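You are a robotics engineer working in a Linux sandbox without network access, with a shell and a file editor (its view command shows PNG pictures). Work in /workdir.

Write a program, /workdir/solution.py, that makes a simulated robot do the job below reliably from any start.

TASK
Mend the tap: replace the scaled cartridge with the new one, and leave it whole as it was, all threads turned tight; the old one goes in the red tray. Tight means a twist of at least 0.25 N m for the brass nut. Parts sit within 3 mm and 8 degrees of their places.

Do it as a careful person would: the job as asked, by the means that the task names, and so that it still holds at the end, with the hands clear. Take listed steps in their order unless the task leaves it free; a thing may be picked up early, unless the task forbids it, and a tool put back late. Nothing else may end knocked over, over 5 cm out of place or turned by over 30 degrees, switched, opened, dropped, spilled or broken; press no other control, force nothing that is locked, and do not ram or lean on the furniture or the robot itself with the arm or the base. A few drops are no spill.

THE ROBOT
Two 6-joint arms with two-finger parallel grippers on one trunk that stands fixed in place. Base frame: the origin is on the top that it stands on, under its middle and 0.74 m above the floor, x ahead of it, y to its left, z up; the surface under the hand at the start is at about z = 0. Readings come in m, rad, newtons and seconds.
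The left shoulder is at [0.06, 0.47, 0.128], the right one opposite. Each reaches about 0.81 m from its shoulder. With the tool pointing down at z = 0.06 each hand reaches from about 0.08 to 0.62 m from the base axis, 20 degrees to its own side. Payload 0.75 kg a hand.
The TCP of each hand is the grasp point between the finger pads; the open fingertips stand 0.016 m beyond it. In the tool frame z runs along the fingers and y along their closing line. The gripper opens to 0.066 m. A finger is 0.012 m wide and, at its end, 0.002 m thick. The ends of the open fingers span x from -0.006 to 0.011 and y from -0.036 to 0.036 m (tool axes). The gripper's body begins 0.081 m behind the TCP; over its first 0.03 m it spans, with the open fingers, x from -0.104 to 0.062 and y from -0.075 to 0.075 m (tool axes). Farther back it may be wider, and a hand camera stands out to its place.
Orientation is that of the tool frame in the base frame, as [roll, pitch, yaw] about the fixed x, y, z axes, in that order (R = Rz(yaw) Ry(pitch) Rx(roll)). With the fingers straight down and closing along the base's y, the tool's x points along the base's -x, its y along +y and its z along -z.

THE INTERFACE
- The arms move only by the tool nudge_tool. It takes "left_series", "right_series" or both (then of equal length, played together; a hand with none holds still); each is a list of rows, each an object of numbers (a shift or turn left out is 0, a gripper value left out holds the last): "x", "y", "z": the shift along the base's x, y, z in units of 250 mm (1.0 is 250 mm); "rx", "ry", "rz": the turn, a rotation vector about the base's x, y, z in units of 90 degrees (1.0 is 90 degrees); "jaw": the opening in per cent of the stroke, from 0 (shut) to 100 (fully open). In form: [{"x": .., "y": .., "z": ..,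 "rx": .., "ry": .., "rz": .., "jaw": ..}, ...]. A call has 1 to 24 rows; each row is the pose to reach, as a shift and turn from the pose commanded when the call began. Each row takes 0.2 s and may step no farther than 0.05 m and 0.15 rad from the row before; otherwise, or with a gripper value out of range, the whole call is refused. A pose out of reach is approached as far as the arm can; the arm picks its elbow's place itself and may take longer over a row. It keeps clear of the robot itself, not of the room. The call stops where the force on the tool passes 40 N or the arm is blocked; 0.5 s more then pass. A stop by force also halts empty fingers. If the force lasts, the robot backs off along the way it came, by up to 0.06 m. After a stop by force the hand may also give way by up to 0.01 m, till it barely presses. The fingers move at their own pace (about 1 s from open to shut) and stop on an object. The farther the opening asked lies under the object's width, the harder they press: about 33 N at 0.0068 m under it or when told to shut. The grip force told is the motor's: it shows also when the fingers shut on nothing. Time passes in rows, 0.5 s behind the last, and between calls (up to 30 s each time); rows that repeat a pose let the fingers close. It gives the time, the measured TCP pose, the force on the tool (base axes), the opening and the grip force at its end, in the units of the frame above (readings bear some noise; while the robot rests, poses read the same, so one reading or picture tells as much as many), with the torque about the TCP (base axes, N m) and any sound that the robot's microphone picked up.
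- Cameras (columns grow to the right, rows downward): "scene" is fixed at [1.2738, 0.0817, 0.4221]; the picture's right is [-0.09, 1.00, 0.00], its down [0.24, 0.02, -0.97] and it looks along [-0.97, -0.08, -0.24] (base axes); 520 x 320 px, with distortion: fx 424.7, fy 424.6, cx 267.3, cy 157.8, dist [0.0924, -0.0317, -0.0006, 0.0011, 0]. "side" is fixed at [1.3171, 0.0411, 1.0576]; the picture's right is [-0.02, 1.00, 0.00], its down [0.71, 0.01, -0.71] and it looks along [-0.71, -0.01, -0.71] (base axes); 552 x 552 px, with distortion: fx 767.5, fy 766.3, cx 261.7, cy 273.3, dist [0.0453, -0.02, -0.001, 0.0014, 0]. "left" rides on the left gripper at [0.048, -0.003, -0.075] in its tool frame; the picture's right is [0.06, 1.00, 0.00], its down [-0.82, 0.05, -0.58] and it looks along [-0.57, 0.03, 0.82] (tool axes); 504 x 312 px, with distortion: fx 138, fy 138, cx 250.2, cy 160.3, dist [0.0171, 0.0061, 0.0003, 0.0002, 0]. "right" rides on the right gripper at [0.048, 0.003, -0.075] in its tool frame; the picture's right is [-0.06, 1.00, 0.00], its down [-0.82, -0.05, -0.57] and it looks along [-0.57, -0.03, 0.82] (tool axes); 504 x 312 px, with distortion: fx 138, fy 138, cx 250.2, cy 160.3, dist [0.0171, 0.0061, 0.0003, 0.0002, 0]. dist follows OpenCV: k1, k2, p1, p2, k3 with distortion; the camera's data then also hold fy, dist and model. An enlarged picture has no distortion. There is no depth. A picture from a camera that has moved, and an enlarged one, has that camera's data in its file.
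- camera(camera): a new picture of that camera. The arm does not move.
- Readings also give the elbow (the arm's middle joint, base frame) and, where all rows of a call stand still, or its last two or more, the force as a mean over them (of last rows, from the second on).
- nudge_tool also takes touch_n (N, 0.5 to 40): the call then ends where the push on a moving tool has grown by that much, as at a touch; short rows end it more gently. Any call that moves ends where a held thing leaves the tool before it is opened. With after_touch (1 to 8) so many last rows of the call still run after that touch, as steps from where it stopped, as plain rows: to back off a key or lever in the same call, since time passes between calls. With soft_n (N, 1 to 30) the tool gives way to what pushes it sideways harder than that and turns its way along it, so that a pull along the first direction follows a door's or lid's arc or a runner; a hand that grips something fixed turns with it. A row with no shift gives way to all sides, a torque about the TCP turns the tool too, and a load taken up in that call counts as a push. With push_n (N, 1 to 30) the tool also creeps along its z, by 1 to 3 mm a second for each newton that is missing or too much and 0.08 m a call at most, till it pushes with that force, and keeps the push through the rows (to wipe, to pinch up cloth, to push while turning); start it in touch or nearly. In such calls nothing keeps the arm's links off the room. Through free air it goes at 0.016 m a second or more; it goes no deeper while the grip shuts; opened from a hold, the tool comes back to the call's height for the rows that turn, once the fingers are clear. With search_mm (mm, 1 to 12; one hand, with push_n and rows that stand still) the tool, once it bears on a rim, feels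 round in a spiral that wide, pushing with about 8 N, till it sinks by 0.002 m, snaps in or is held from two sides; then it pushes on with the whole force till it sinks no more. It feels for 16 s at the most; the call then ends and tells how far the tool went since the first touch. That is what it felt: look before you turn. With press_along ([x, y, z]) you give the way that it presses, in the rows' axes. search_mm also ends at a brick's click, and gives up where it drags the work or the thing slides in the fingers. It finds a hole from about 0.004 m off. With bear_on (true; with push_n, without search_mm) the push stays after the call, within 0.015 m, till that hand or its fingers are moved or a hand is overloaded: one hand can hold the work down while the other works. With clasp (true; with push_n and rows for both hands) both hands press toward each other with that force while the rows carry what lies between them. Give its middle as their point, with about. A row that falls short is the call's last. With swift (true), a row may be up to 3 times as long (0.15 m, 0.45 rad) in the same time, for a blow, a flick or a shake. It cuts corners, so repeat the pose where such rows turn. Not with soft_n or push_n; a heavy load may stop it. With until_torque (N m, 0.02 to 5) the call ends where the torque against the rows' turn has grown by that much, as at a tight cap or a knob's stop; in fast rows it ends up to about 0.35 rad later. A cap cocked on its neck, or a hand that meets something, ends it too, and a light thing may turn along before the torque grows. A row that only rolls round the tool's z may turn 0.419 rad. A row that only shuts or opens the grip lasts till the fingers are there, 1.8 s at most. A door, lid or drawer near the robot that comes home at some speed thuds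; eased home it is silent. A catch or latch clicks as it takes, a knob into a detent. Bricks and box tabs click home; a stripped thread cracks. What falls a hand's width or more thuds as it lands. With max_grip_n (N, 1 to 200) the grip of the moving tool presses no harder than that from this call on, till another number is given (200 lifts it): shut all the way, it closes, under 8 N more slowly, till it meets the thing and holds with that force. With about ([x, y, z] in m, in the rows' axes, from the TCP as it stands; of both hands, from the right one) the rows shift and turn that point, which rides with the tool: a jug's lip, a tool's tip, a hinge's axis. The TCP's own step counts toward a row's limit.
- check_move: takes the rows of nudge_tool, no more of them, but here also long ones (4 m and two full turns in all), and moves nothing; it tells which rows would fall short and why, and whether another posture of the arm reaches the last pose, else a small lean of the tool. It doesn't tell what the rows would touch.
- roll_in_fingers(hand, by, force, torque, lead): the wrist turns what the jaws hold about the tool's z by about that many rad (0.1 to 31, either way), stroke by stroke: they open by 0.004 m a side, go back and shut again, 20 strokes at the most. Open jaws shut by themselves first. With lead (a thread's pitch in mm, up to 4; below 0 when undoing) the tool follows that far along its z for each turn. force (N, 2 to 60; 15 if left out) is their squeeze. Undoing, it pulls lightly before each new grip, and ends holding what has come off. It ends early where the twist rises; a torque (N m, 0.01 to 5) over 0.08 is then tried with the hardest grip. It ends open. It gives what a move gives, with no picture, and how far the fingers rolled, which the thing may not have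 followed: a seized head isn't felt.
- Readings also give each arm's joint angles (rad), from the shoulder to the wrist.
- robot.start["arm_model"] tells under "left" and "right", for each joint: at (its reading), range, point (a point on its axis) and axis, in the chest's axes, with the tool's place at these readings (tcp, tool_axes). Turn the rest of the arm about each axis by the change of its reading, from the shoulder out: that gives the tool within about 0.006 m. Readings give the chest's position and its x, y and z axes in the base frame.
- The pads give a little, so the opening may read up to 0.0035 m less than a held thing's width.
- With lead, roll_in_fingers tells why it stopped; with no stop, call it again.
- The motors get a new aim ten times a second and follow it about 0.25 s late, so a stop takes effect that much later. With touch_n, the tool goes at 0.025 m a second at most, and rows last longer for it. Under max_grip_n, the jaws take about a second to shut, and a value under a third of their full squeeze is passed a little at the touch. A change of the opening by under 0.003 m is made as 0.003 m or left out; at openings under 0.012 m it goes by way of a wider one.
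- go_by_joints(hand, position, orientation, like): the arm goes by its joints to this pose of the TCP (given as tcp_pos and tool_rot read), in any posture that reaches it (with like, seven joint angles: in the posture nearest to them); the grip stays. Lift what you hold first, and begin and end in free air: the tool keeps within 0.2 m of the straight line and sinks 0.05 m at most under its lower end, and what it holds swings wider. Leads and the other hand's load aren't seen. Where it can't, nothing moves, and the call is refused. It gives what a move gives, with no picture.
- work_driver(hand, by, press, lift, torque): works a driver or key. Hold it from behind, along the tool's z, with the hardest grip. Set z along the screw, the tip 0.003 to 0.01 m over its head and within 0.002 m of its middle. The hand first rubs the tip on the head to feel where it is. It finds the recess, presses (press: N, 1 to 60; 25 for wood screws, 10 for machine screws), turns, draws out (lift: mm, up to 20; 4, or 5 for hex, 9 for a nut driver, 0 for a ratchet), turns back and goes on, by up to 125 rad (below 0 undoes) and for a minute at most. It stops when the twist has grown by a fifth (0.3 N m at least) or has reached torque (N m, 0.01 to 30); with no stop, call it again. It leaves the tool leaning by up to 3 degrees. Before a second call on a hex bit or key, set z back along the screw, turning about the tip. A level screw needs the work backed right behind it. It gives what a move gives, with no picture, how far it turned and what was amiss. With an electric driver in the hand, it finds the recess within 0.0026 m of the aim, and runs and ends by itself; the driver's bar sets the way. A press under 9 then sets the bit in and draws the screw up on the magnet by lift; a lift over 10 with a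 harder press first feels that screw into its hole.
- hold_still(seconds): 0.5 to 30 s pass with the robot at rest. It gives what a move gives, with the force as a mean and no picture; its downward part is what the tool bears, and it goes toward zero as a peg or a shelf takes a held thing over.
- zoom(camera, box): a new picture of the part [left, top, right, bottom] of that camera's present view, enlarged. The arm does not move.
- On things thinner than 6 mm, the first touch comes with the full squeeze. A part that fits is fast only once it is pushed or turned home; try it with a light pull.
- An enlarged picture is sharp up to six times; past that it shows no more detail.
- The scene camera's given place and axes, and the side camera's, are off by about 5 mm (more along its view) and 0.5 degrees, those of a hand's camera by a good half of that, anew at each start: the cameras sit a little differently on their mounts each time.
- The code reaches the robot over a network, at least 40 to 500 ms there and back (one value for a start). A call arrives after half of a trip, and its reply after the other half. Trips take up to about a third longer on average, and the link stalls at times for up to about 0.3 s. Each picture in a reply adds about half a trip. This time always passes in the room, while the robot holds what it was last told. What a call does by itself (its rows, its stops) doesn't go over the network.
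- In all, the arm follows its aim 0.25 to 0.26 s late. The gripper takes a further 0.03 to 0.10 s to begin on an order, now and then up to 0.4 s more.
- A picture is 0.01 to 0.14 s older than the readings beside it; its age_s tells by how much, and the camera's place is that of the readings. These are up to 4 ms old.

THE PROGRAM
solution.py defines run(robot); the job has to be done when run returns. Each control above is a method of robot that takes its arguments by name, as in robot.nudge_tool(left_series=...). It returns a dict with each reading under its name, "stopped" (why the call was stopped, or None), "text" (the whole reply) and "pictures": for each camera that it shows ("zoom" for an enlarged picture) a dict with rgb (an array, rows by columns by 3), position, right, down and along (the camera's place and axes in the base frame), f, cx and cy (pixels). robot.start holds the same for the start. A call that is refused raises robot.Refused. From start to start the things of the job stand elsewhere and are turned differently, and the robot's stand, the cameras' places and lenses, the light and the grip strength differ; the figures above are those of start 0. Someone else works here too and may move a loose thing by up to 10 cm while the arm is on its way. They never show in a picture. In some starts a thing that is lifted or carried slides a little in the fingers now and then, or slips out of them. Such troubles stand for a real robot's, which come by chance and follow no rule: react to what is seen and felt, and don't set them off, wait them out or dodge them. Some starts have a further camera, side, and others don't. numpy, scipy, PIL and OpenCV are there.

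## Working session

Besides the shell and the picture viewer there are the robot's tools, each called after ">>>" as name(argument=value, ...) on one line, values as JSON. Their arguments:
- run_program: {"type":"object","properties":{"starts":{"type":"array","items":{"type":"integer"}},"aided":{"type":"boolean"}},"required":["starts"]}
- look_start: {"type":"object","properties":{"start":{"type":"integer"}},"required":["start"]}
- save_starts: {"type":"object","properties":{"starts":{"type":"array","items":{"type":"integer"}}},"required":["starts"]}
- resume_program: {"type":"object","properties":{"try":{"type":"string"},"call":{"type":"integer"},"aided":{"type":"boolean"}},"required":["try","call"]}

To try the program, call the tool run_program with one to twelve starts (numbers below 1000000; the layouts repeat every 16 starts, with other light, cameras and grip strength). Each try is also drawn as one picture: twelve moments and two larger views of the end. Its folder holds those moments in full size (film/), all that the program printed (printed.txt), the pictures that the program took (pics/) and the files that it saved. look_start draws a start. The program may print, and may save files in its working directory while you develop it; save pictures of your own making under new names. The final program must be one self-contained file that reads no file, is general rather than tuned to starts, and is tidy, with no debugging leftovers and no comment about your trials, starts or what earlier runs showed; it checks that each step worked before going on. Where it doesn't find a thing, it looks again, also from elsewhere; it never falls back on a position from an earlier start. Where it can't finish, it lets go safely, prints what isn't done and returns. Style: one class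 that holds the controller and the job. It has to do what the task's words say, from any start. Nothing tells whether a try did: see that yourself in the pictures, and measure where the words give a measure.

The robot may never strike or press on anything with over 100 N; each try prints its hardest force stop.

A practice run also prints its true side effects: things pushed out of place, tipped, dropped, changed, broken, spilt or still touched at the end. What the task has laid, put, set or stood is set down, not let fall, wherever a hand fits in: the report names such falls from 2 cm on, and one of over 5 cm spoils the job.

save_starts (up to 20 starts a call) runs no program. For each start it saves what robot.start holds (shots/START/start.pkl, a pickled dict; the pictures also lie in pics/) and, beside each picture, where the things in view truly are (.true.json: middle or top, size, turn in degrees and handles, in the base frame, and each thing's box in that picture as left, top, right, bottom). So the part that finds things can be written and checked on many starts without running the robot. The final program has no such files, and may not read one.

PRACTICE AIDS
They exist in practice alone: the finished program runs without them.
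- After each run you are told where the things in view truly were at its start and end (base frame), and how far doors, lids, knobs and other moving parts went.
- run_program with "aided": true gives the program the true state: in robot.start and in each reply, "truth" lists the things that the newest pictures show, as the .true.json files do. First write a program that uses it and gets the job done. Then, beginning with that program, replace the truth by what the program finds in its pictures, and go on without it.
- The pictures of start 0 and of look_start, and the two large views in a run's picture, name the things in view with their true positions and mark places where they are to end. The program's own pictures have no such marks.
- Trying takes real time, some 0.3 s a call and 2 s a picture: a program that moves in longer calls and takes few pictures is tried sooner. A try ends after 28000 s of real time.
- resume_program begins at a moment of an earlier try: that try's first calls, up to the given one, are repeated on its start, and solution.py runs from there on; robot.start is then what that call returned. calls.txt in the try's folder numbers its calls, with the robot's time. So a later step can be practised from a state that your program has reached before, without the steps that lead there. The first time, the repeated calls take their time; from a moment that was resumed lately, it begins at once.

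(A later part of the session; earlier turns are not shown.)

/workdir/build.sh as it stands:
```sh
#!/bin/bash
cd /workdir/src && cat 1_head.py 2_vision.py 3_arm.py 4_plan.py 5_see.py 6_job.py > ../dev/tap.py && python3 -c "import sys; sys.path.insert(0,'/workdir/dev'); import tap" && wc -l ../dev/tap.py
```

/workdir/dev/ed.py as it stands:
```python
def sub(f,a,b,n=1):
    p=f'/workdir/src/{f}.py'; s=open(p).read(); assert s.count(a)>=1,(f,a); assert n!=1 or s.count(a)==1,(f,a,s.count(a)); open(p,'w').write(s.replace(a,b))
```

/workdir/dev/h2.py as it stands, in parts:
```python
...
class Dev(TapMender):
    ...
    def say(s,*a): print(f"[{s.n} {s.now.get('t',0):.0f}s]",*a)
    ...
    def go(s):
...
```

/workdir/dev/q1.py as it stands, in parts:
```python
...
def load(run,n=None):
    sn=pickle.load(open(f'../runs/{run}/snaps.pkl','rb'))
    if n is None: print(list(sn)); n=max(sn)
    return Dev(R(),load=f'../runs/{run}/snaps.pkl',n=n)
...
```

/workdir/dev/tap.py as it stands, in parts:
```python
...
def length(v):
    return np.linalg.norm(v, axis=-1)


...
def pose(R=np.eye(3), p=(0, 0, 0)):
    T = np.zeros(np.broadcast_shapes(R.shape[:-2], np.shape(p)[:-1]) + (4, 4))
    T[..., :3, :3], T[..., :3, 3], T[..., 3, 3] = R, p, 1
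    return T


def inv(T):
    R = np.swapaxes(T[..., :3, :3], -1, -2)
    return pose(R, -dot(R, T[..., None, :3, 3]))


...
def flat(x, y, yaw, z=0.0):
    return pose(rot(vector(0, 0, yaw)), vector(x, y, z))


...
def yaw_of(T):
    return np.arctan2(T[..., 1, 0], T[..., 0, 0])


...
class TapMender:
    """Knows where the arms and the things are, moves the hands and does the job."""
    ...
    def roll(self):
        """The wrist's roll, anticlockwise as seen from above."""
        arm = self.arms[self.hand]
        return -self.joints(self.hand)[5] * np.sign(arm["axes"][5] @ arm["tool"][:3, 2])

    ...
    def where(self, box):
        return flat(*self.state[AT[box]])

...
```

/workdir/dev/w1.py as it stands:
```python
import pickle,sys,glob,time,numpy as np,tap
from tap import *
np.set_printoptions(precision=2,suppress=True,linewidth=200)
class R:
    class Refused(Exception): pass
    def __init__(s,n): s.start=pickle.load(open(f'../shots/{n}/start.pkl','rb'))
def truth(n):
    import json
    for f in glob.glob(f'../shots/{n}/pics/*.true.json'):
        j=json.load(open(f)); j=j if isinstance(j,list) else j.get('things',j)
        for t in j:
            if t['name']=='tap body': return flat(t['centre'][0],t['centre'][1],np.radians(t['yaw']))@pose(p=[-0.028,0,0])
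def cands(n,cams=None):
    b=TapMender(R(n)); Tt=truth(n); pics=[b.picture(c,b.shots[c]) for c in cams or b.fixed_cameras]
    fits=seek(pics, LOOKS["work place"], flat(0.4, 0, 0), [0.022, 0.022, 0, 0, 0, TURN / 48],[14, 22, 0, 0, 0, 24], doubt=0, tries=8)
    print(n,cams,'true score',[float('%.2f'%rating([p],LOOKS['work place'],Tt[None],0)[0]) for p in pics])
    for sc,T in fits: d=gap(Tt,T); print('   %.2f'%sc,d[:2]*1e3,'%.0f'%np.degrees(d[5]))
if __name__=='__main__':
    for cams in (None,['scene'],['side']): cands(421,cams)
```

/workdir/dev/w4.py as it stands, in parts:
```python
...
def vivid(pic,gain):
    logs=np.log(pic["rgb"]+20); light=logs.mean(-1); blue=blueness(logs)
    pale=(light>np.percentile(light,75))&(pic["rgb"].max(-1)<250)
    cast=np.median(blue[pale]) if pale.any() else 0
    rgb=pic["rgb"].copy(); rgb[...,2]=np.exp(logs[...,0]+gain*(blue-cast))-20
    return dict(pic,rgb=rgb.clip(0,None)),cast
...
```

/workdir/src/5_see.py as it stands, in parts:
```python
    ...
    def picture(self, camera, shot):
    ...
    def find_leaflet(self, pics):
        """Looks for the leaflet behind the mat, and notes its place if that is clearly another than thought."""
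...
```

```bash
cd /workdir/dev && python - <<'E'
from ed import sub
sub('5_see','np.maximum(0.55 * in_view, [50, 10])','np.maximum([0.55, 0.25] * in_view, [50, 10])')
E
../build.sh; OMP_NUM_THREADS=1 OPENBLAS_NUM_THREADS=1 timeout 575 python w4.py scene:0 right:0 left:0
cat > blind.py <<'E'
from h2 import *
class Blind(Dev):
    """the fixed cameras' finding fails; the first hand too"""
    def find_work_place(s,pics):
        c=pics[0]['camera']
        ok=c in s.arms and super().find_work_place(pics)
        s.say('find_work_place',c,ok); 
        if ok: print('found by',c,'call',s.n)
        return ok
class Mixed:
    pass
E
cd .. && cat > solution.py <<'E'
import sys; sys.path.insert(0,'/workdir/dev')
from blind import *
def run(robot):
    import numpy as np
    k=int(np.asarray(robot.start['pictures']['scene']['rgb']).sum())
    (Blind if k%3==0 else Dev)(robot).go()
E
python - <<'E'
import pickle,numpy as np
for n in (421,469,709,710,610,534,5,645,600,601,603,604,605,606,607,608,609,437,597):
    print(n,int(np.asarray(pickle.load(open(f'/workdir/shots/{n}/start.pkl','rb'))['pictures']['scene']['rgb']).sum()),end='; ')
E
```

```text
1895 ../dev/tap.py
scene:0 85 / 85 err mm [ 9.03 15.35 23.41] deg [0.34 0.7  1.12] later 0 agree [array([0.76, 0.86, 0.9 ])] plate [0.35 0.93 1.08] 13 fail [] wrong [] 45s
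right:0 84 / 85 err mm [ 13.85  28.24 142.95] deg [2.47 3.69 7.81] later 6 agree [array([0.76, 0.84, 0.91])] plate [0.44 0.88 1.  ] 24 fail [5] wrong [(437, 50, 1), (469, 59, 6), (597, 59, 8), (645, 143, 3)] 44s
left:0 26 / 85 err mm [10.46 38.43 96.78] deg [1.69 3.6  5.69] later 7 agree [array([0.62, 0.93, 1.  ])] plate [0.42 0.61 1.35] 19 fail [3, 5, 6, 9, 11, 13, 14, 15, 21, 22, 37, 55, 421, 437] wrong [(2, 43, 6), (17, 97, 3), (619, 65, 2)] 62s
421 47875470; 469 59154186; 709 53979696; 710 54871010; 610 62484742; 534 70175881; 5 57490387; 645 56541877; 600 61684376; 601 70988511; 603 60615332; 604 63252240; 605 62600688; 606 64230379; 607 58534949; 608 49092643; 609 56649004; 437 56725579; 597 48684604; 
```

```bash
cd /workdir/dev && python - <<'E'
from ed import sub
sub('5_see','''            agreed, in_view = np.sum([[fit["mat"], fit["plate"]] for fit in fits], 0).T
            if (agreed > np.maximum([0.55, 0.25] * in_view, [50, 10])).all():
''','''            agreed, in_view = np.sum([[fit[box] for box in proofs] for fit in fits], 0).T
            if (agreed > np.maximum(0.55 * in_view, 40)).all():
''')
sub('5_see','''[vivid(pic) for pic in pics]
''','''[vivid(pic) for pic in pics]
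        proofs = ["mat", "plate"] if pics[0]["camera"] in self.arms else ["mat"]  # a hand sees only a part of the mat
''')
E
../build.sh; OMP_NUM_THREADS=1 OPENBLAS_NUM_THREADS=1 timeout 575 python w4.py scene:0 scene,side:0 right:0 left:0
cd .. && cat > solution.py <<'E'
import sys; sys.path.insert(0,'/workdir/dev')
from blind import *
def run(robot):
    k=int(np.asarray(robot.start['pictures']['scene']['rgb']).sum())
    (Blind if k in (57490387,56541877,61684376,48684604) else Dev)(robot).go()
E
```

```text
1896 ../dev/tap.py
scene:0 85 / 85 err mm [ 9.03 15.35 23.41] deg [0.34 0.7  1.12] later 0 agree [array([0.76, 0.86, 0.9 ])] plate [0.35 0.93 1.08] 13 fail [] wrong [] 45s
scene,side:0 85 / 85 err mm [ 6.21  9.41 16.11] deg [0.18 0.46 0.8 ] later 0 agree [array([0.76, 0.85, 0.9 ]), array([0.82, 0.87, 0.91])] plate [0.73 0.97 1.06] 93 fail [] wrong [] 95s
right:0 83 / 85 err mm [13.79 27.61 59.28] deg [2.44 3.69 7.81] later 5 agree [array([0.81, 0.85, 0.91])] plate [0.73 0.89 1.  ] 41 fail [5, 645] wrong [(437, 50, 1), (469, 59, 6), (597, 59, 8)] 45s
left:0 8 / 85 err mm [12.83 34.13 43.13] deg [  2.03  57.36 177.92] later 2 agree [array([0.93, 0.95, 0.98])] plate [0.73 0.87 1.28] 42 fail [0, 1, 3, 5, 6, 8, 9, 10, 11, 13, 14, 15, 16, 17] wrong [(2, 43, 6), (41, 30, 178)] 70s
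```

>>> run_program(starts=[421,469,709,710,610,534,5,645,600,597], aided=true)

```text
start 421: the program ran to its end; ended at 590 s after 370 calls; force stops 0; side effects: none; picture: runs/059_start421/film.png
truly, at the start (base frame, m): new cartridge middle [0.356, 0.052, 0.039], turned 97.0 degrees; cover dome middle [0.262, -0.099, 0.104], turned 45.0 degrees; tap lever middle [0.287, -0.073, 0.14], turned 45.0 degrees; red tray top [0.12, -0.205, 0.012], turned 45.0 degrees; folded t-shirt middle [0.361, 0.675, 0.036], turned 46.0 degrees; folded t-shirt middle [0.365, 0.667, 0.015], turned 44.0 degrees; tap leaflet middle [0.226, 0.195, 0.133], turned 49.0 degrees; pile board middle [0.366, 0.666, 0.003], turned 45.0 degrees; tap body middle [0.281, -0.079, 0.054], turned 45.0 degrees; red tray middle [0.12, -0.205, 0.018], turned 45.0 degrees; blue work mat middle [0.276, -0.092, 0.004], turned 45.0 degrees
truly, at the end (base frame, m): new cartridge middle [0.262, -0.098, 0.105], turned 45.0 degrees; cover dome middle [0.262, -0.098, 0.104], turned 45.0 degrees; tap lever middle [0.287, -0.073, 0.14], turned 46.0 degrees; scaled cartridge middle [0.125, -0.21, 0.043], turned 75.0 degrees; red tray top [0.12, -0.205, 0.012], turned 45.0 degrees; tap leaflet middle [0.226, 0.195, 0.133], turned 49.0 degrees; red tray middle [0.12, -0.205, 0.018], turned 45.0 degrees; tap body middle [0.282, -0.079, 0.054], turned 45.0 degrees; blue work mat middle [0.276, -0.092, 0.004], turned 45.0 degrees; folded t-shirt middle [0.361, 0.675, 0.036], turned 46.0 degrees
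The tap is mended.
[370 590s] end; cpu 56 s

start 469: the program ran to its end; ended at 602 s after 376 calls; force stops 0; side effects: none; picture: runs/059_start469/film.png
truly, at the start (base frame, m): new cartridge middle [0.356, 0.052, 0.039], turned 97.0 degrees; cover dome middle [0.262, -0.099, 0.104], turned 45.0 degrees; tap lever middle [0.287, -0.073, 0.14], turned 45.0 degrees; red tray top [0.12, -0.205, 0.012], turned 45.0 degrees; tap body middle [0.281, -0.079, 0.054], turned 45.0 degrees; blue work mat middle [0.276, -0.092, 0.004], turned 45.0 degrees; folded t-shirt middle [0.361, 0.675, 0.036], turned 46.0 degrees; red tray middle [0.12, -0.205, 0.018], turned 45.0 degrees; folded t-shirt middle [0.365, 0.667, 0.015], turned 44.0 degrees; pile board middle [0.366, 0.666, 0.003], turned 45.0 degrees; tap leaflet middle [0.226, 0.195, 0.133], turned 49.0 degrees
truly, at the end (base frame, m): new cartridge middle [0.263, -0.099, 0.105], turned 46.0 degrees; cover dome middle [0.263, -0.098, 0.104], turned 46.0 degrees; tap lever middle [0.288, -0.072, 0.14], turned 47.0 degrees; scaled cartridge middle [0.124, -0.209, 0.043], turned 75.0 degrees; red tray top [0.12, -0.205, 0.012], turned 45.0 degrees; tap leaflet middle [0.226, 0.195, 0.133], turned 49.0 degrees; red tray middle [0.12, -0.205, 0.018], turned 45.0 degrees; tap body middle [0.283, -0.078, 0.054], turned 46.0 degrees; blue work mat middle [0.276, -0.092, 0.004], turned 45.0 degrees; folded t-shirt middle [0.361, 0.675, 0.036], turned 46.0 degrees
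The tap is mended.
[376 602s] end; cpu 55 s

start 709: the program ran to its end; ended at 715 s after 367 calls; force stops 0; side effects: none; picture: runs/059_start709/film.png
truly, at the start (base frame, m): new cartridge middle [0.356, 0.052, 0.039], turned 97.0 degrees; cover dome middle [0.262, -0.099, 0.104], turned 45.0 degrees; tap lever middle [0.287, -0.073, 0.14], turned 45.0 degrees; red tray top [0.12, -0.205, 0.012], turned 45.0 degrees; tap body middle [0.281, -0.079, 0.054], turned 45.0 degrees; red tray middle [0.12, -0.205, 0.018], turned 45.0 degrees; blue work mat middle [0.276, -0.092, 0.004], turned 45.0 degrees; folded t-shirt middle [0.361, 0.675, 0.036], turned 46.0 degrees; folded t-shirt middle [0.365, 0.667, 0.015], turned 44.0 degrees; pile board middle [0.366, 0.666, 0.003], turned 45.0 degrees; tap leaflet middle [0.226, 0.195, 0.133], turned 49.0 degrees
truly, at the end (base frame, m): new cartridge middle [0.261, -0.098, 0.105], turned 46.0 degrees; cover dome middle [0.262, -0.098, 0.104], turned 48.0 degrees; tap lever middle [0.287, -0.073, 0.14], turned 46.0 degrees; scaled cartridge middle [0.125, -0.212, 0.043], turned 75.0 degrees; red tray top [0.12, -0.205, 0.012], turned 45.0 degrees; tap leaflet middle [0.226, 0.195, 0.133], turned 49.0 degrees; red tray middle [0.12, -0.205, 0.018], turned 45.0 degrees; tap body middle [0.281, -0.079, 0.054], turned 45.0 degrees; blue work mat middle [0.276, -0.092, 0.004], turned 45.0 degrees; folded t-shirt middle [0.361, 0.675, 0.036], turned 46.0 degrees
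The tap is mended.
[367 715s] end; cpu 55 s

start 710: the program ran to its end; ended at 731 s after 420 calls; force stops 0; side effects: none; picture: runs/059_start710/film.png
truly, at the start (base frame, m): new cartridge middle [0.426, 0.055, 0.039], turned 103.0 degrees; cover dome middle [0.262, -0.099, 0.104], turned 45.0 degrees; tap lever middle [0.287, -0.073, 0.14], turned 45.0 degrees; red tray top [0.12, -0.205, 0.012], turned 45.0 degrees; tap body middle [0.281, -0.079, 0.054], turned 45.0 degrees; red tray middle [0.12, -0.205, 0.018], turned 45.0 degrees; blue work mat middle [0.276, -0.092, 0.004], turned 45.0 degrees; folded t-shirt middle [0.361, 0.675, 0.036], turned 46.0 degrees; folded t-shirt middle [0.365, 0.667, 0.015], turned 44.0 degrees; pile board middle [0.366, 0.666, 0.003], turned 45.0 degrees; tap leaflet middle [0.21, 0.204, 0.133], turned 36.0 degrees
truly, at the end (base frame, m): new cartridge middle [0.262, -0.099, 0.105], turned -135.0 degrees; cover dome middle [0.262, -0.098, 0.104], turned 42.0 degrees; tap lever middle [0.287, -0.073, 0.14], turned 45.0 degrees; scaled cartridge middle [0.125, -0.211, 0.043], turned 76.0 degrees; red tray top [0.12, -0.205, 0.012], turned 45.0 degrees; tap leaflet middle [0.21, 0.204, 0.133], turned 36.0 degrees; red tray middle [0.12, -0.205, 0.018], turned 45.0 degrees; tap body middle [0.281, -0.079, 0.054], turned 45.0 degrees; blue work mat middle [0.276, -0.092, 0.004], turned 45.0 degrees; folded t-shirt middle [0.361, 0.675, 0.036], turned 46.0 degrees
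the new cartridge sits too high
The tap is mended.
[420 730s] end; cpu 60 s

start 610: the program ran to its end; ended at 767 s after 426 calls; force stops 0; side effects: none; picture: runs/059_start610/film.png
truly, at the start (base frame, m): new cartridge middle [0.331, 0.147, 0.039], turned -169.0 degrees; cover dome middle [0.453, -0.092, 0.104], turned 135.0 degrees; tap lever middle [0.427, -0.066, 0.14], turned 135.0 degrees; red tray top [0.559, -0.233, 0.012], turned 135.0 degrees; tap leaflet middle [0.205, -0.199, 0.133], turned 136.0 degrees; tap body middle [0.433, -0.072, 0.054], turned 135.0 degrees; blue work mat middle [0.445, -0.078, 0.004], turned 135.0 degrees; red tray middle [0.559, -0.233, 0.018], turned 135.0 degrees
truly, at the end (base frame, m): new cartridge middle [0.452, -0.092, 0.105], turned 135.0 degrees; cover dome middle [0.453, -0.092, 0.104], turned 136.0 degrees; tap lever middle [0.427, -0.066, 0.14], turned 135.0 degrees; scaled cartridge middle [0.555, -0.239, 0.043], turned 105.0 degrees; red tray top [0.559, -0.233, 0.012], turned 135.0 degrees; tap leaflet middle [0.205, -0.199, 0.133], turned 136.0 degrees; charcoal towel middle [0.089, -0.709, 0.408], its own corners [[0.239, -0.838, 0.268], [-0.034, -0.573, 0.265], [-0.056, -0.581, 0.271], [0.202, -0.849, 0.265]], 9% lying open; yellow t-shirt middle [0.348, -0.652, 0.036], its own corners (two of the hem, then the upper outer ends) [[0.398, -0.581, 0.006], [0.357, -0.649, 0.005], [0.244, -0.616, 0.005], [0.441, -0.664, 0.005]], the middle of its top edge [0.265, -0.696, 0.006], 20% lying open; washing tub middle [0.342, -0.645, 0.043], turned 135.0 degrees; tap body middle [0.432, -0.072, 0.054], turned 135.0 degrees; red tray middle [0.559, -0.233, 0.018], turned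 135.0 degrees
The tap is mended.
[426 767s] end; cpu 61 s

start 534: the program ran to its end; ended at 788 s after 454 calls; force stops 0; side effects: none; picture: runs/059_start534/film.png
truly, at the start (base frame, m): new cartridge middle [0.426, 0.055, 0.039], turned 103.0 degrees; cover dome middle [0.262, -0.099, 0.104], turned 45.0 degrees; tap lever middle [0.287, -0.073, 0.14], turned 45.0 degrees; red tray top [0.12, -0.205, 0.012], turned 45.0 degrees; folded t-shirt middle [0.361, 0.675, 0.036], turned 46.0 degrees; tap body middle [0.281, -0.079, 0.054], turned 45.0 degrees; folded t-shirt middle [0.365, 0.667, 0.015], turned 44.0 degrees; tap leaflet middle [0.21, 0.204, 0.133], turned 36.0 degrees; red tray middle [0.12, -0.205, 0.018], turned 45.0 degrees; pile board middle [0.366, 0.666, 0.003], turned 45.0 degrees; blue work mat middle [0.276, -0.092, 0.004], turned 45.0 degrees
truly, at the end (base frame, m): new cartridge middle [0.262, -0.099, 0.105], turned -136.0 degrees; cover dome middle [0.262, -0.098, 0.104], turned 46.0 degrees; tap lever middle [0.288, -0.073, 0.14], turned 44.0 degrees; scaled cartridge middle [0.125, -0.209, 0.043], turned 75.0 degrees; red tray top [0.12, -0.205, 0.012], turned 45.0 degrees; tap leaflet middle [0.21, 0.204, 0.133], turned 36.0 degrees; red tray middle [0.12, -0.205, 0.018], turned 45.0 degrees; tap body middle [0.281, -0.079, 0.054], turned 45.0 degrees; blue work mat middle [0.276, -0.092, 0.004], turned 45.0 degrees; folded t-shirt middle [0.361, 0.675, 0.036], turned 46.0 degrees
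the new cartridge sits too high
the lever slipped out of the fingers
The tap is mended.
[454 787s] end; cpu 71 s

start 5: the program ran to its end; ended at 753 s after 374 calls; force stops 0; side effects: none; picture: runs/059_start5/film.png
truly, at the start (base frame, m): new cartridge middle [0.356, 0.052, 0.039], turned 97.0 degrees; cover dome middle [0.262, -0.099, 0.104], turned 45.0 degrees; tap lever middle [0.287, -0.073, 0.14], turned 45.0 degrees; red tray top [0.12, -0.205, 0.012], turned 45.0 degrees; folded t-shirt middle [0.361, 0.675, 0.036], turned 46.0 degrees; folded t-shirt middle [0.365, 0.667, 0.015], turned 44.0 degrees; pile board middle [0.366, 0.666, 0.003], turned 45.0 degrees; tap leaflet middle [0.226, 0.195, 0.133], turned 49.0 degrees; tap body middle [0.281, -0.079, 0.054], turned 45.0 degrees; red tray middle [0.12, -0.205, 0.018], turned 45.0 degrees; blue work mat middle [0.276, -0.092, 0.004], turned 45.0 degrees
truly, at the end (base frame, m): new cartridge middle [0.263, -0.099, 0.105], turned 46.0 degrees; cover dome middle [0.263, -0.099, 0.104], turned 46.0 degrees; tap lever middle [0.288, -0.073, 0.14], turned 47.0 degrees; scaled cartridge middle [0.125, -0.21, 0.043], turned 75.0 degrees; red tray top [0.12, -0.205, 0.012], turned 45.0 degrees; tap leaflet middle [0.226, 0.195, 0.133], turned 49.0 degrees; red tray middle [0.12, -0.205, 0.018], turned 45.0 degrees; tap body middle [0.283, -0.079, 0.054], turned 46.0 degrees; blue work mat middle [0.276, -0.092, 0.004], turned 45.0 degrees; folded t-shirt middle [0.361, 0.675, 0.036], turned 46.0 degrees
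The tap is mended.
[374 753s] end; cpu 55 s

start 645: the program ran to its end; ended at 743 s after 400 calls; force stops 0; side effects: none; picture: runs/059_start645/film.png
truly, at the start (base frame, m): new cartridge middle [0.356, 0.052, 0.039], turned 97.0 degrees; cover dome middle [0.262, -0.099, 0.104], turned 45.0 degrees; tap lever middle [0.287, -0.073, 0.14], turned 45.0 degrees; red tray top [0.12, -0.205, 0.012], turned 45.0 degrees; folded t-shirt middle [0.361, 0.675, 0.036], turned 46.0 degrees; folded t-shirt middle [0.365, 0.667, 0.015], turned 44.0 degrees; pile board middle [0.366, 0.666, 0.003], turned 45.0 degrees; tap body middle [0.281, -0.079, 0.054], turned 45.0 degrees; blue work mat middle [0.276, -0.092, 0.004], turned 45.0 degrees; red tray middle [0.12, -0.205, 0.018], turned 45.0 degrees; tap leaflet middle [0.226, 0.195, 0.133], turned 49.0 degrees; drawer front middle [0.298, -0.205, -0.107], turned -45.0 degrees
truly, at the end (base frame, m): new cartridge middle [0.262, -0.098, 0.105], turned 45.0 degrees; cover dome middle [0.261, -0.099, 0.104], turned 46.0 degrees; tap lever middle [0.287, -0.073, 0.14], turned 46.0 degrees; scaled cartridge middle [0.124, -0.211, 0.043], turned 75.0 degrees; red tray top [0.12, -0.205, 0.012], turned 45.0 degrees; tap leaflet middle [0.226, 0.195, 0.133], turned 49.0 degrees; red tray middle [0.12, -0.205, 0.018], turned 45.0 degrees; tap body middle [0.282, -0.079, 0.054], turned 45.0 degrees; blue work mat middle [0.276, -0.092, 0.004], turned 45.0 degrees; folded t-shirt middle [0.361, 0.675, 0.036], turned 46.0 degrees
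The tap is mended.
[400 743s] end; cpu 62 s

start 600: the program ran to its end; ended at 706 s after 432 calls; force stops 0; side effects: none; picture: runs/059_start600/film.png
truly, at the start (base frame, m): new cartridge middle [0.344, 0.16, 0.039], turned 40.0 degrees; cover dome middle [0.453, -0.092, 0.104], turned 135.0 degrees; tap lever middle [0.427, -0.066, 0.14], turned 135.0 degrees; red tray top [0.559, -0.233, 0.012], turned 135.0 degrees; tap leaflet middle [0.214, -0.208, 0.133], turned 131.0 degrees; tap body middle [0.433, -0.072, 0.054], turned 135.0 degrees; blue work mat middle [0.445, -0.078, 0.004], turned 135.0 degrees; red tray middle [0.559, -0.233, 0.018], turned 135.0 degrees
truly, at the end (base frame, m): new cartridge middle [0.453, -0.092, 0.105], turned -45.0 degrees; cover dome middle [0.453, -0.092, 0.104], turned 136.0 degrees; tap lever middle [0.427, -0.066, 0.14], turned 135.0 degrees; scaled cartridge middle [0.555, -0.239, 0.043], turned 105.0 degrees; red tray top [0.559, -0.233, 0.012], turned 135.0 degrees; tap leaflet middle [0.214, -0.208, 0.133], turned 131.0 degrees; charcoal towel middle [0.089, -0.709, 0.408], its own corners [[0.239, -0.838, 0.268], [-0.034, -0.573, 0.265], [-0.056, -0.581, 0.271], [0.202, -0.849, 0.265]], 9% lying open; yellow t-shirt middle [0.348, -0.652, 0.036], its own corners (two of the hem, then the upper outer ends) [[0.398, -0.581, 0.006], [0.357, -0.649, 0.005], [0.244, -0.616, 0.005], [0.441, -0.664, 0.005]], the middle of its top edge [0.265, -0.696, 0.006], 20% lying open; tap body middle [0.433, -0.072, 0.054], turned 135.0 degrees; washing tub middle [0.342, -0.645, 0.043], turned 135.0 degrees; red tray middle [0.559, -0.233, 0.018], turned 135.0 degrees
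found by left call 6
The tap is mended.
[432 706s] end; cpu 62 s

start 597: the program ran to its end; ended at 617 s after 385 calls; force stops 0; side effects: none; picture: runs/059_start597/film.png
truly, at the start (base frame, m): new cartridge middle [0.356, 0.052, 0.039], turned 97.0 degrees; cover dome middle [0.262, -0.099, 0.104], turned 45.0 degrees; tap lever middle [0.287, -0.073, 0.14], turned 45.0 degrees; red tray top [0.12, -0.205, 0.012], turned 45.0 degrees; tap body middle [0.281, -0.079, 0.054], turned 45.0 degrees; blue work mat middle [0.276, -0.092, 0.004], turned 45.0 degrees; folded t-shirt middle [0.361, 0.675, 0.036], turned 46.0 degrees; red tray middle [0.12, -0.205, 0.018], turned 45.0 degrees; folded t-shirt middle [0.365, 0.667, 0.015], turned 44.0 degrees; pile board middle [0.366, 0.666, 0.003], turned 45.0 degrees; tap leaflet middle [0.226, 0.195, 0.133], turned 49.0 degrees
truly, at the end (base frame, m): new cartridge middle [0.261, -0.099, 0.105], turned 45.0 degrees; cover dome middle [0.262, -0.099, 0.104], turned 45.0 degrees; tap lever middle [0.287, -0.073, 0.14], turned 45.0 degrees; scaled cartridge middle [0.126, -0.21, 0.043], turned 75.0 degrees; red tray top [0.12, -0.205, 0.012], turned 45.0 degrees; tap leaflet middle [0.226, 0.195, 0.133], turned 49.0 degrees; red tray middle [0.12, -0.205, 0.018], turned 45.0 degrees; tap body middle [0.281, -0.079, 0.054], turned 45.0 degrees; blue work mat middle [0.276, -0.092, 0.004], turned 45.0 degrees; folded t-shirt middle [0.361, 0.675, 0.036], turned 46.0 degrees
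The tap is mended.
[385 617s] end; cpu 55 s
```

```bash
cd /workdir/dev && python - <<'E'
from ed import sub
sub('5_see','''["mat", "plate"] if pics[0]["camera"] in self.arms else ["mat"]''','''BOXES if pics[0]["camera"] in self.arms else ["mat"]''')
sub('5_see','np.maximum(0.55 * in_view, 40)','np.maximum(0.55 * in_view, 30)')
E
../build.sh; export OMP_NUM_THREADS=1 OPENBLAS_NUM_THREADS=1; python w4.py scene:0 right:0 left:0
cat > w6.py <<'E'
from w1 import *
import os,json
from multiprocessing import Pool
def one(a):
    n,cams=a; b=TapMender(R(n)); Tt=truth(n); pics=[b.picture(c,b.shots[c]) for c in cams]
    b.find_work_place(pics); L0=b.leaflet; b.find_leaflet(pics)
    for f in glob.glob(f'../shots/{n}/pics/*.true.json'):
        j=json.load(open(f)); j=j if isinstance(j,list) else j.get('things',j)
        for t in j:
            if t['name']=='tap leaflet': l=t
    L=flat(*l['centre'][:2],np.radians(l['yaw']))@pose(p=[0,-.0965,0]); D=inv(L)@Tt@inv(b.where('plate'))@b.leaflet
    return n,b.leaflet is not L0,round(length(D[:2,3])*1e3),round(abs(np.degrees(yaw_of(D))))
if __name__=='__main__':
    N=sorted(map(int,os.listdir('../shots')))
    with Pool(2) as P:
        for cams in (['scene'],['scene','side']):
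            r=P.map(one,[(n,cams) for n in N]); print(cams,np.percentile([x[2] for x in r],[50,90]),[x for x in r if not x[1] or x[2]>20 or x[3]>4],flush=True)
E
timeout 400 python w6.py
```

```text
1896 ../dev/tap.py
scene:0 85 / 85 err mm [ 9.03 15.35 23.41] deg [0.34 0.7  1.12] later 0 agree [array([0.76, 0.86, 0.9 ])] plate [0.35 0.93 1.08] 13 fail [] wrong [] 44s
right:0 51 / 85 err mm [ 9.69 18.07 27.52] deg [2.94 3.88 5.1 ] later 0 agree [array([0.81, 0.84, 0.88])] plate [0.89 0.92 1.04] 41 fail [5, 21, 22, 25, 37, 421, 437, 453, 454, 469, 485, 486, 501, 502] wrong [] 55s
['scene'] [ 6. 10.] [(534, False, 155, 9), (549, False, 179, 4), (612, True, 22, 4)]
['scene', 'side'] [4. 6.] []Traceback (most recent call last):
  File "/workdir/dev/w4.py", line 25, in <module>
    print(spec,len(good),'/',len(r),'err mm',np.percentile([x[2] for x in good],[50,90,100]),'deg',np.percentile([x[3] for x in good],[50,90,100]),'later',sum(x[5]>1 for x in good),
                                             ~~~~~~~~~~~~~^^^^^^^^^^^^^^^^^^^^^^^^^^^^^^^^^^
    return _quantile_unchecked(
        a, q, axis, out, overwrite_input, method, keepdims, weights)
    return _ureduce(a,
                    func=_quantile_ureduce_func,
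    ...<5 lines>...
                    overwrite_input=overwrite_input,
                    method=method)
    r = func(a, **kwargs)
    result = _quantile(arr,
                       quantiles=q,
    ...<2 lines>...
                       out=out,
                       weights=wgt)
    slices_having_nans = np.isnan(arr[-1, ...])
                                  ~~~^^^^^^^^^
IndexError: index -1 is out of bounds for axis 0 with size 0
```

```bash
cd /workdir/dev && python - <<'E'
from ed import sub
sub('6_job','(self.roll(), 0, 1.5, -1.5)','(self.roll(), 1.4, 0, -1.4, -2.8)')
E
../build.sh; cat > blind.py <<'E'
from h2 import *
class Blind(Dev):
    def find_work_place(s,pics):
        c=pics[0]['camera']
        ok=c in s.arms and super().find_work_place(pics)
        s.say('find_work_place',c,ok); 
        if ok: print('found by',c,'call',s.n)
        return ok
class NoSide(Dev):
    def __init__(s,robot):
        super().__init__(robot); s.fixed_cameras=['scene']; s.shots.pop('side',None); print('no side')
def which(robot,ns):
    p=np.array(robot.start['pictures']['scene']['position'])
    for n in ns:
        if np.abs(np.array(pickle.load(open(f'/workdir/shots/{n}/start.pkl','rb'))['pictures']['scene']['position'])-p).max()<2e-4: return True
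E
cd .. && cat > solution.py <<'E'
import sys; sys.path.insert(0,'/workdir/dev')
from blind import *
def run(robot):
    (Blind if which(robot,(421,645,601)) else NoSide)(robot).go()
E
grep -n '"side"' src/*.py
```

```text
1896 ../dev/tap.py
src/1_head.py:82:           "scene": [0.005, 0.005, 0.01] + [0.008] * 3, "side": [0.005, 0.005, 0.01] + [0.008] * 3,
```

>>> run_program(starts=[421,645,601,534,549,612,404,408,617], aided=true)

```text
start 421: the program ran to its end; ended at 618 s after 386 calls; force stops 0; side effects: none; picture: runs/060_start421/film.png
truly, at the start (base frame, m): new cartridge middle [0.356, 0.052, 0.039], turned 97.0 degrees; cover dome middle [0.262, -0.099, 0.104], turned 45.0 degrees; tap lever middle [0.287, -0.073, 0.14], turned 45.0 degrees; red tray top [0.12, -0.205, 0.012], turned 45.0 degrees; folded t-shirt middle [0.361, 0.675, 0.036], turned 46.0 degrees; folded t-shirt middle [0.365, 0.667, 0.015], turned 44.0 degrees; tap leaflet middle [0.226, 0.195, 0.133], turned 49.0 degrees; pile board middle [0.366, 0.666, 0.003], turned 45.0 degrees; tap body middle [0.281, -0.079, 0.054], turned 45.0 degrees; red tray middle [0.12, -0.205, 0.018], turned 45.0 degrees; blue work mat middle [0.276, -0.092, 0.004], turned 45.0 degrees
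truly, at the end (base frame, m): new cartridge middle [0.262, -0.098, 0.105], turned 45.0 degrees; cover dome middle [0.261, -0.099, 0.104], turned 45.0 degrees; tap lever middle [0.287, -0.073, 0.14], turned 46.0 degrees; scaled cartridge middle [0.125, -0.21, 0.043], turned 75.0 degrees; red tray top [0.12, -0.205, 0.012], turned 45.0 degrees; tap leaflet middle [0.226, 0.195, 0.133], turned 49.0 degrees; red tray middle [0.12, -0.205, 0.018], turned 45.0 degrees; tap body middle [0.281, -0.079, 0.054], turned 45.0 degrees; blue work mat middle [0.276, -0.092, 0.004], turned 45.0 degrees; folded t-shirt middle [0.361, 0.675, 0.036], turned 46.0 degrees
found by right call 16
The tap is mended.
[386 618s] end; cpu 63 s

start 645: the program ran to its end; ended at 704 s after 398 calls; force stops 0; side effects: none; picture: runs/060_start645/film.png
truly, at the start (base frame, m): new cartridge middle [0.356, 0.052, 0.039], turned 97.0 degrees; cover dome middle [0.262, -0.099, 0.104], turned 45.0 degrees; tap lever middle [0.287, -0.073, 0.14], turned 45.0 degrees; red tray top [0.12, -0.205, 0.012], turned 45.0 degrees; folded t-shirt middle [0.361, 0.675, 0.036], turned 46.0 degrees; folded t-shirt middle [0.365, 0.667, 0.015], turned 44.0 degrees; pile board middle [0.366, 0.666, 0.003], turned 45.0 degrees; tap body middle [0.281, -0.079, 0.054], turned 45.0 degrees; blue work mat middle [0.276, -0.092, 0.004], turned 45.0 degrees; red tray middle [0.12, -0.205, 0.018], turned 45.0 degrees; tap leaflet middle [0.226, 0.195, 0.133], turned 49.0 degrees; drawer front middle [0.298, -0.205, -0.107], turned -45.0 degrees
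truly, at the end (base frame, m): new cartridge middle [0.261, -0.099, 0.105], turned 45.0 degrees; cover dome middle [0.262, -0.099, 0.104], turned 45.0 degrees; tap lever middle [0.287, -0.074, 0.14], turned 45.0 degrees; scaled cartridge middle [0.124, -0.211, 0.043], turned 75.0 degrees; red tray top [0.12, -0.205, 0.012], turned 45.0 degrees; tap leaflet middle [0.226, 0.195, 0.133], turned 49.0 degrees; red tray middle [0.12, -0.205, 0.018], turned 45.0 degrees; tap body middle [0.281, -0.08, 0.054], turned 45.0 degrees; blue work mat middle [0.276, -0.092, 0.004], turned 45.0 degrees; folded t-shirt middle [0.361, 0.675, 0.036], turned 46.0 degrees
found by right call 18
The tap is mended.
[398 704s] end; cpu 65 s

start 601: the program ran to its end; ended at 787 s after 479 calls; force stops 0; side effects: none; picture: runs/060_start601/film.png
truly, at the start (base frame, m): new cartridge middle [0.491, 0.108, 0.017], turned 127.0 degrees; cover dome middle [0.453, -0.092, 0.104], turned 135.0 degrees; tap lever middle [0.427, -0.066, 0.14], turned 135.0 degrees; red tray top [0.559, -0.233, 0.012], turned 135.0 degrees; tap leaflet middle [0.186, -0.24, 0.133], turned 130.0 degrees; tap body middle [0.433, -0.072, 0.054], turned 135.0 degrees; blue work mat middle [0.445, -0.078, 0.004], turned 135.0 degrees; red tray middle [0.559, -0.233, 0.018], turned 135.0 degrees
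truly, at the end (base frame, m): new cartridge middle [0.453, -0.092, 0.105], turned 135.0 degrees; cover dome middle [0.453, -0.092, 0.104], turned 136.0 degrees; tap lever middle [0.428, -0.066, 0.14], turned 134.0 degrees; scaled cartridge middle [0.555, -0.239, 0.043], turned 105.0 degrees; red tray top [0.559, -0.233, 0.012], turned 135.0 degrees; tap leaflet middle [0.186, -0.24, 0.133], turned 130.0 degrees; yellow t-shirt middle [0.348, -0.652, 0.036], its own corners (two of the hem, then the upper outer ends) [[0.398, -0.581, 0.006], [0.357, -0.649, 0.005], [0.244, -0.616, 0.005], [0.441, -0.664, 0.005]], the middle of its top edge [0.265, -0.696, 0.006], 20% lying open; tap body middle [0.433, -0.072, 0.054], turned 135.0 degrees; washing tub middle [0.342, -0.645, 0.043], turned 135.0 degrees; red tray middle [0.559, -0.233, 0.018], turned 135.0 degrees
found by left call 6
the new cartridge is to be taken another way
the new cartridge is to be taken another way
The tap is mended.
[479 787s] end; cpu 82 s

start 534: the program ran to its end; ended at 569 s after 236 calls; force stops 0; side effects: none; picture: runs/060_start534/film.png
truly, at the start (base frame, m): new cartridge middle [0.426, 0.055, 0.039], turned 103.0 degrees; cover dome middle [0.262, -0.099, 0.104], turned 45.0 degrees; tap lever middle [0.287, -0.073, 0.14], turned 45.0 degrees; red tray top [0.12, -0.205, 0.012], turned 45.0 degrees; folded t-shirt middle [0.361, 0.675, 0.036], turned 46.0 degrees; tap body middle [0.281, -0.079, 0.054], turned 45.0 degrees; folded t-shirt middle [0.365, 0.667, 0.015], turned 44.0 degrees; tap leaflet middle [0.21, 0.204, 0.133], turned 36.0 degrees; red tray middle [0.12, -0.205, 0.018], turned 45.0 degrees; pile board middle [0.366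, 0.666, 0.003], turned 45.0 degrees; blue work mat middle [0.276, -0.092, 0.004], turned 45.0 degrees
truly, at the end (base frame, m): new cartridge middle [0.426, 0.055, 0.039], turned 103.0 degrees; cover dome middle [0.262, -0.099, 0.104], turned 45.0 degrees; brass nut middle [0.262, -0.099, 0.102], turned 45.0 degrees; tap lever middle [0.136, -0.362, 0.012], turned -47.0 degrees; scaled cartridge middle [0.262, -0.099, 0.105], turned 45.0 degrees; red tray top [0.12, -0.205, 0.012], turned 45.0 degrees; tap leaflet middle [0.21, 0.204, 0.133], turned 36.0 degrees; red tray middle [0.12, -0.205, 0.018], turned 45.0 degrees; tap body middle [0.281, -0.079, 0.054], turned 45.0 degrees; blue work mat middle [0.276, -0.092, 0.004], turned 45.0 degrees; folded t-shirt middle [0.361, 0.675, 0.036], turned 46.0 degrees
no side
the lever slipped out of the fingers
Stopped: the lever can't be found. Not done: take the lever off, take the dome off, take the nut off, put the old cartridge in the tray, fit the new c
[236 569s] end; cpu 154 s

start 549: the program ran to its end; ended at 646 s after 373 calls; force stops 0; side effects: none; picture: runs/060_start549/film.png
truly, at the start (base frame, m): new cartridge middle [0.356, 0.052, 0.039], turned 97.0 degrees; cover dome middle [0.262, -0.099, 0.104], turned 45.0 degrees; tap lever middle [0.287, -0.073, 0.14], turned 45.0 degrees; red tray top [0.12, -0.205, 0.012], turned 45.0 degrees; folded t-shirt middle [0.361, 0.675, 0.036], turned 46.0 degrees; tap body middle [0.281, -0.079, 0.054], turned 45.0 degrees; folded t-shirt middle [0.365, 0.667, 0.015], turned 44.0 degrees; pile board middle [0.366, 0.666, 0.003], turned 45.0 degrees; red tray middle [0.12, -0.205, 0.018], turned 45.0 degrees; blue work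 mat middle [0.276, -0.092, 0.004], turned 45.0 degrees; tap leaflet middle [0.226, 0.195, 0.133], turned 49.0 degrees
truly, at the end (base frame, m): new cartridge middle [0.262, -0.1, 0.105], turned 45.0 degrees; cover dome middle [0.262, -0.098, 0.104], turned 45.0 degrees; tap lever middle [0.287, -0.073, 0.14], turned 46.0 degrees; scaled cartridge middle [0.126, -0.209, 0.043], turned 75.0 degrees; red tray top [0.12, -0.205, 0.012], turned 45.0 degrees; tap leaflet middle [0.226, 0.195, 0.133], turned 49.0 degrees; red tray middle [0.12, -0.205, 0.018], turned 45.0 degrees; tap body middle [0.282, -0.079, 0.054], turned 45.0 degrees; blue work mat middle [0.276, -0.092, 0.004], turned 45.0 degrees; folded t-shirt middle [0.361, 0.675, 0.036], turned 46.0 degrees
no side
The tap is mended.
[373 646s] end; cpu 49 s

start 612: the program ran to its end; ended at 638 s after 384 calls; force stops 0; side effects: none; picture: runs/060_start612/film.png
truly, at the start (base frame, m): new cartridge middle [0.303, -0.01, 0.039], turned 111.0 degrees; cover dome middle [0.453, -0.092, 0.104], turned 135.0 degrees; tap lever middle [0.427, -0.066, 0.14], turned 135.0 degrees; red tray top [0.559, -0.233, 0.012], turned 135.0 degrees; tap leaflet middle [0.179, -0.222, 0.133], turned 132.0 degrees; tap body middle [0.433, -0.072, 0.054], turned 135.0 degrees; blue work mat middle [0.445, -0.078, 0.004], turned 135.0 degrees; red tray middle [0.559, -0.233, 0.018], turned 135.0 degrees
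truly, at the end (base frame, m): new cartridge middle [0.455, -0.092, 0.105], turned 135.0 degrees; cover dome middle [0.455, -0.091, 0.104], turned 137.0 degrees; tap lever middle [0.429, -0.066, 0.14], turned 136.0 degrees; scaled cartridge middle [0.552, -0.242, 0.043], turned 105.0 degrees; red tray top [0.559, -0.233, 0.012], turned 135.0 degrees; tap leaflet middle [0.179, -0.222, 0.133], turned 132.0 degrees; charcoal towel middle [0.089, -0.709, 0.408], its own corners [[0.239, -0.838, 0.268], [-0.034, -0.573, 0.265], [-0.055, -0.582, 0.27], [0.202, -0.849, 0.265]], 9% lying open; yellow t-shirt middle [0.348, -0.652, 0.036], its own corners (two of the hem, then the upper outer ends) [[0.398, -0.581, 0.006], [0.357, -0.649, 0.005], [0.244, -0.616, 0.005], [0.441, -0.664, 0.005]], the middle of its top edge [0.265, -0.696, 0.006], 20% lying open; tap body middle [0.435, -0.072, 0.054], turned 136.0 degrees; washing tub middle [0.342, -0.645, 0.043], turned 135.0 degrees; red tray middle [0.559, -0.233, 0.018], turned 135.0 degrees
no side
The tap is mended.
[384 638s] end; cpu 45 s

start 404: the program ran to its end; ended at 747 s after 432 calls; force stops 0; side effects: none; picture: runs/060_start404/film.png
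truly, at the start (base frame, m): new cartridge middle [0.303, -0.01, 0.039], turned 111.0 degrees; cover dome middle [0.453, -0.092, 0.104], turned 135.0 degrees; tap lever middle [0.427, -0.066, 0.14], turned 135.0 degrees; red tray top [0.559, -0.233, 0.012], turned 135.0 degrees; tap leaflet middle [0.179, -0.222, 0.133], turned 132.0 degrees; tap body middle [0.433, -0.072, 0.054], turned 135.0 degrees; blue work mat middle [0.445, -0.078, 0.004], turned 135.0 degrees; red tray middle [0.559, -0.233, 0.018], turned 135.0 degrees
truly, at the end (base frame, m): new cartridge middle [0.453, -0.092, 0.105], turned 135.0 degrees; cover dome middle [0.452, -0.093, 0.104], turned 143.0 degrees; tap lever middle [0.43, -0.064, 0.14], turned 129.0 degrees; scaled cartridge middle [0.555, -0.241, 0.043], turned 105.0 degrees; red tray top [0.559, -0.233, 0.012], turned 135.0 degrees; tap leaflet middle [0.179, -0.222, 0.133], turned 132.0 degrees; charcoal towel middle [0.089, -0.709, 0.408], its own corners [[0.239, -0.838, 0.268], [-0.034, -0.573, 0.265], [-0.056, -0.581, 0.271], [0.202, -0.849, 0.265]], 9% lying open; yellow t-shirt middle [0.348, -0.652, 0.036], its own corners (two of the hem, then the upper outer ends) [[0.398, -0.581, 0.006], [0.357, -0.649, 0.005], [0.244, -0.616, 0.005], [0.441, -0.664, 0.005]], the middle of its top edge [0.265, -0.696, 0.006], 20% lying open; tap body middle [0.433, -0.072, 0.054], turned 135.0 degrees; washing tub middle [0.342, -0.645, 0.043], turned 135.0 degrees; red tray middle [0.559, -0.233, 0.018], turned 135.0 degrees
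no side
the new cartridge isn't where it was
The tap is mended.
[432 747s] end; cpu 60 s

start 408: the program ran to its end; ended at 834 s after 432 calls; force stops 0; side effects: none; picture: runs/060_start408/film.png
truly, at the start (base frame, m): new cartridge middle [0.344, 0.16, 0.039], turned 40.0 degrees; cover dome middle [0.453, -0.092, 0.104], turned 135.0 degrees; tap lever middle [0.427, -0.066, 0.14], turned 135.0 degrees; red tray top [0.559, -0.233, 0.012], turned 135.0 degrees; tap leaflet middle [0.214, -0.208, 0.133], turned 131.0 degrees; tap body middle [0.433, -0.072, 0.054], turned 135.0 degrees; blue work mat middle [0.445, -0.078, 0.004], turned 135.0 degrees; red tray middle [0.559, -0.233, 0.018], turned 135.0 degrees
truly, at the end (base frame, m): new cartridge middle [0.452, -0.092, 0.105], turned -45.0 degrees; cover dome middle [0.453, -0.092, 0.104], turned 136.0 degrees; tap lever middle [0.427, -0.066, 0.14], turned 135.0 degrees; scaled cartridge middle [0.555, -0.24, 0.043], turned 104.0 degrees; red tray top [0.559, -0.233, 0.012], turned 135.0 degrees; tap leaflet middle [0.214, -0.208, 0.133], turned 131.0 degrees; yellow t-shirt middle [0.348, -0.652, 0.036], its own corners (two of the hem, then the upper outer ends) [[0.398, -0.581, 0.006], [0.357, -0.649, 0.005], [0.244, -0.616, 0.005], [0.441, -0.664, 0.005]], the middle of its top edge [0.265, -0.696, 0.006], 20% lying open; tap body middle [0.433, -0.072, 0.054], turned 135.0 degrees; washing tub middle [0.342, -0.645, 0.043], turned 135.0 degrees; red tray middle [0.559, -0.233, 0.018], turned 135.0 degrees
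no side
The tap is mended.
[432 834s] end; cpu 51 s

start 617: the program ran to its end; ended at 902 s after 473 calls; force stops 0; side effects: none; picture: runs/060_start617/film.png
truly, at the start (base frame, m): new cartridge middle [0.491, 0.108, 0.017], turned 127.0 degrees; cover dome middle [0.453, -0.092, 0.104], turned 135.0 degrees; tap lever middle [0.427, -0.066, 0.14], turned 135.0 degrees; red tray top [0.559, -0.233, 0.012], turned 135.0 degrees; tap leaflet middle [0.19, -0.233, 0.133], turned 132.0 degrees; tap body middle [0.433, -0.072, 0.054], turned 135.0 degrees; blue work mat middle [0.445, -0.078, 0.004], turned 135.0 degrees; red tray middle [0.559, -0.233, 0.018], turned 135.0 degrees
truly, at the end (base frame, m): new cartridge middle [0.452, -0.093, 0.105], turned -45.0 degrees; cover dome middle [0.453, -0.093, 0.104], turned 134.0 degrees; tap lever middle [0.428, -0.066, 0.14], turned 133.0 degrees; scaled cartridge middle [0.552, -0.24, 0.043], turned 105.0 degrees; red tray top [0.559, -0.233, 0.012], turned 135.0 degrees; tap leaflet middle [0.19, -0.233, 0.133], turned 132.0 degrees; charcoal towel middle [0.089, -0.709, 0.408], its own corners [[0.239, -0.838, 0.268], [-0.034, -0.573, 0.265], [-0.056, -0.581, 0.271], [0.202, -0.849, 0.265]], 9% lying open; yellow t-shirt middle [0.348, -0.652, 0.036], its own corners (two of the hem, then the upper outer ends) [[0.398, -0.581, 0.006], [0.357, -0.649, 0.005], [0.244, -0.616, 0.005], [0.441, -0.664, 0.005]], the middle of its top edge [0.265, -0.696, 0.006], 20% lying open; tap body middle [0.433, -0.072, 0.054], turned 135.0 degrees; washing tub middle [0.342, -0.645, 0.043], turned 135.0 degrees; red tray middle [0.559, -0.233, 0.018], turned 135.0 degrees
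no side
the new cartridge isn't where it was
the new cartridge is to be taken another way
The tap is mended.
[473 902s] end; cpu 80 s
```

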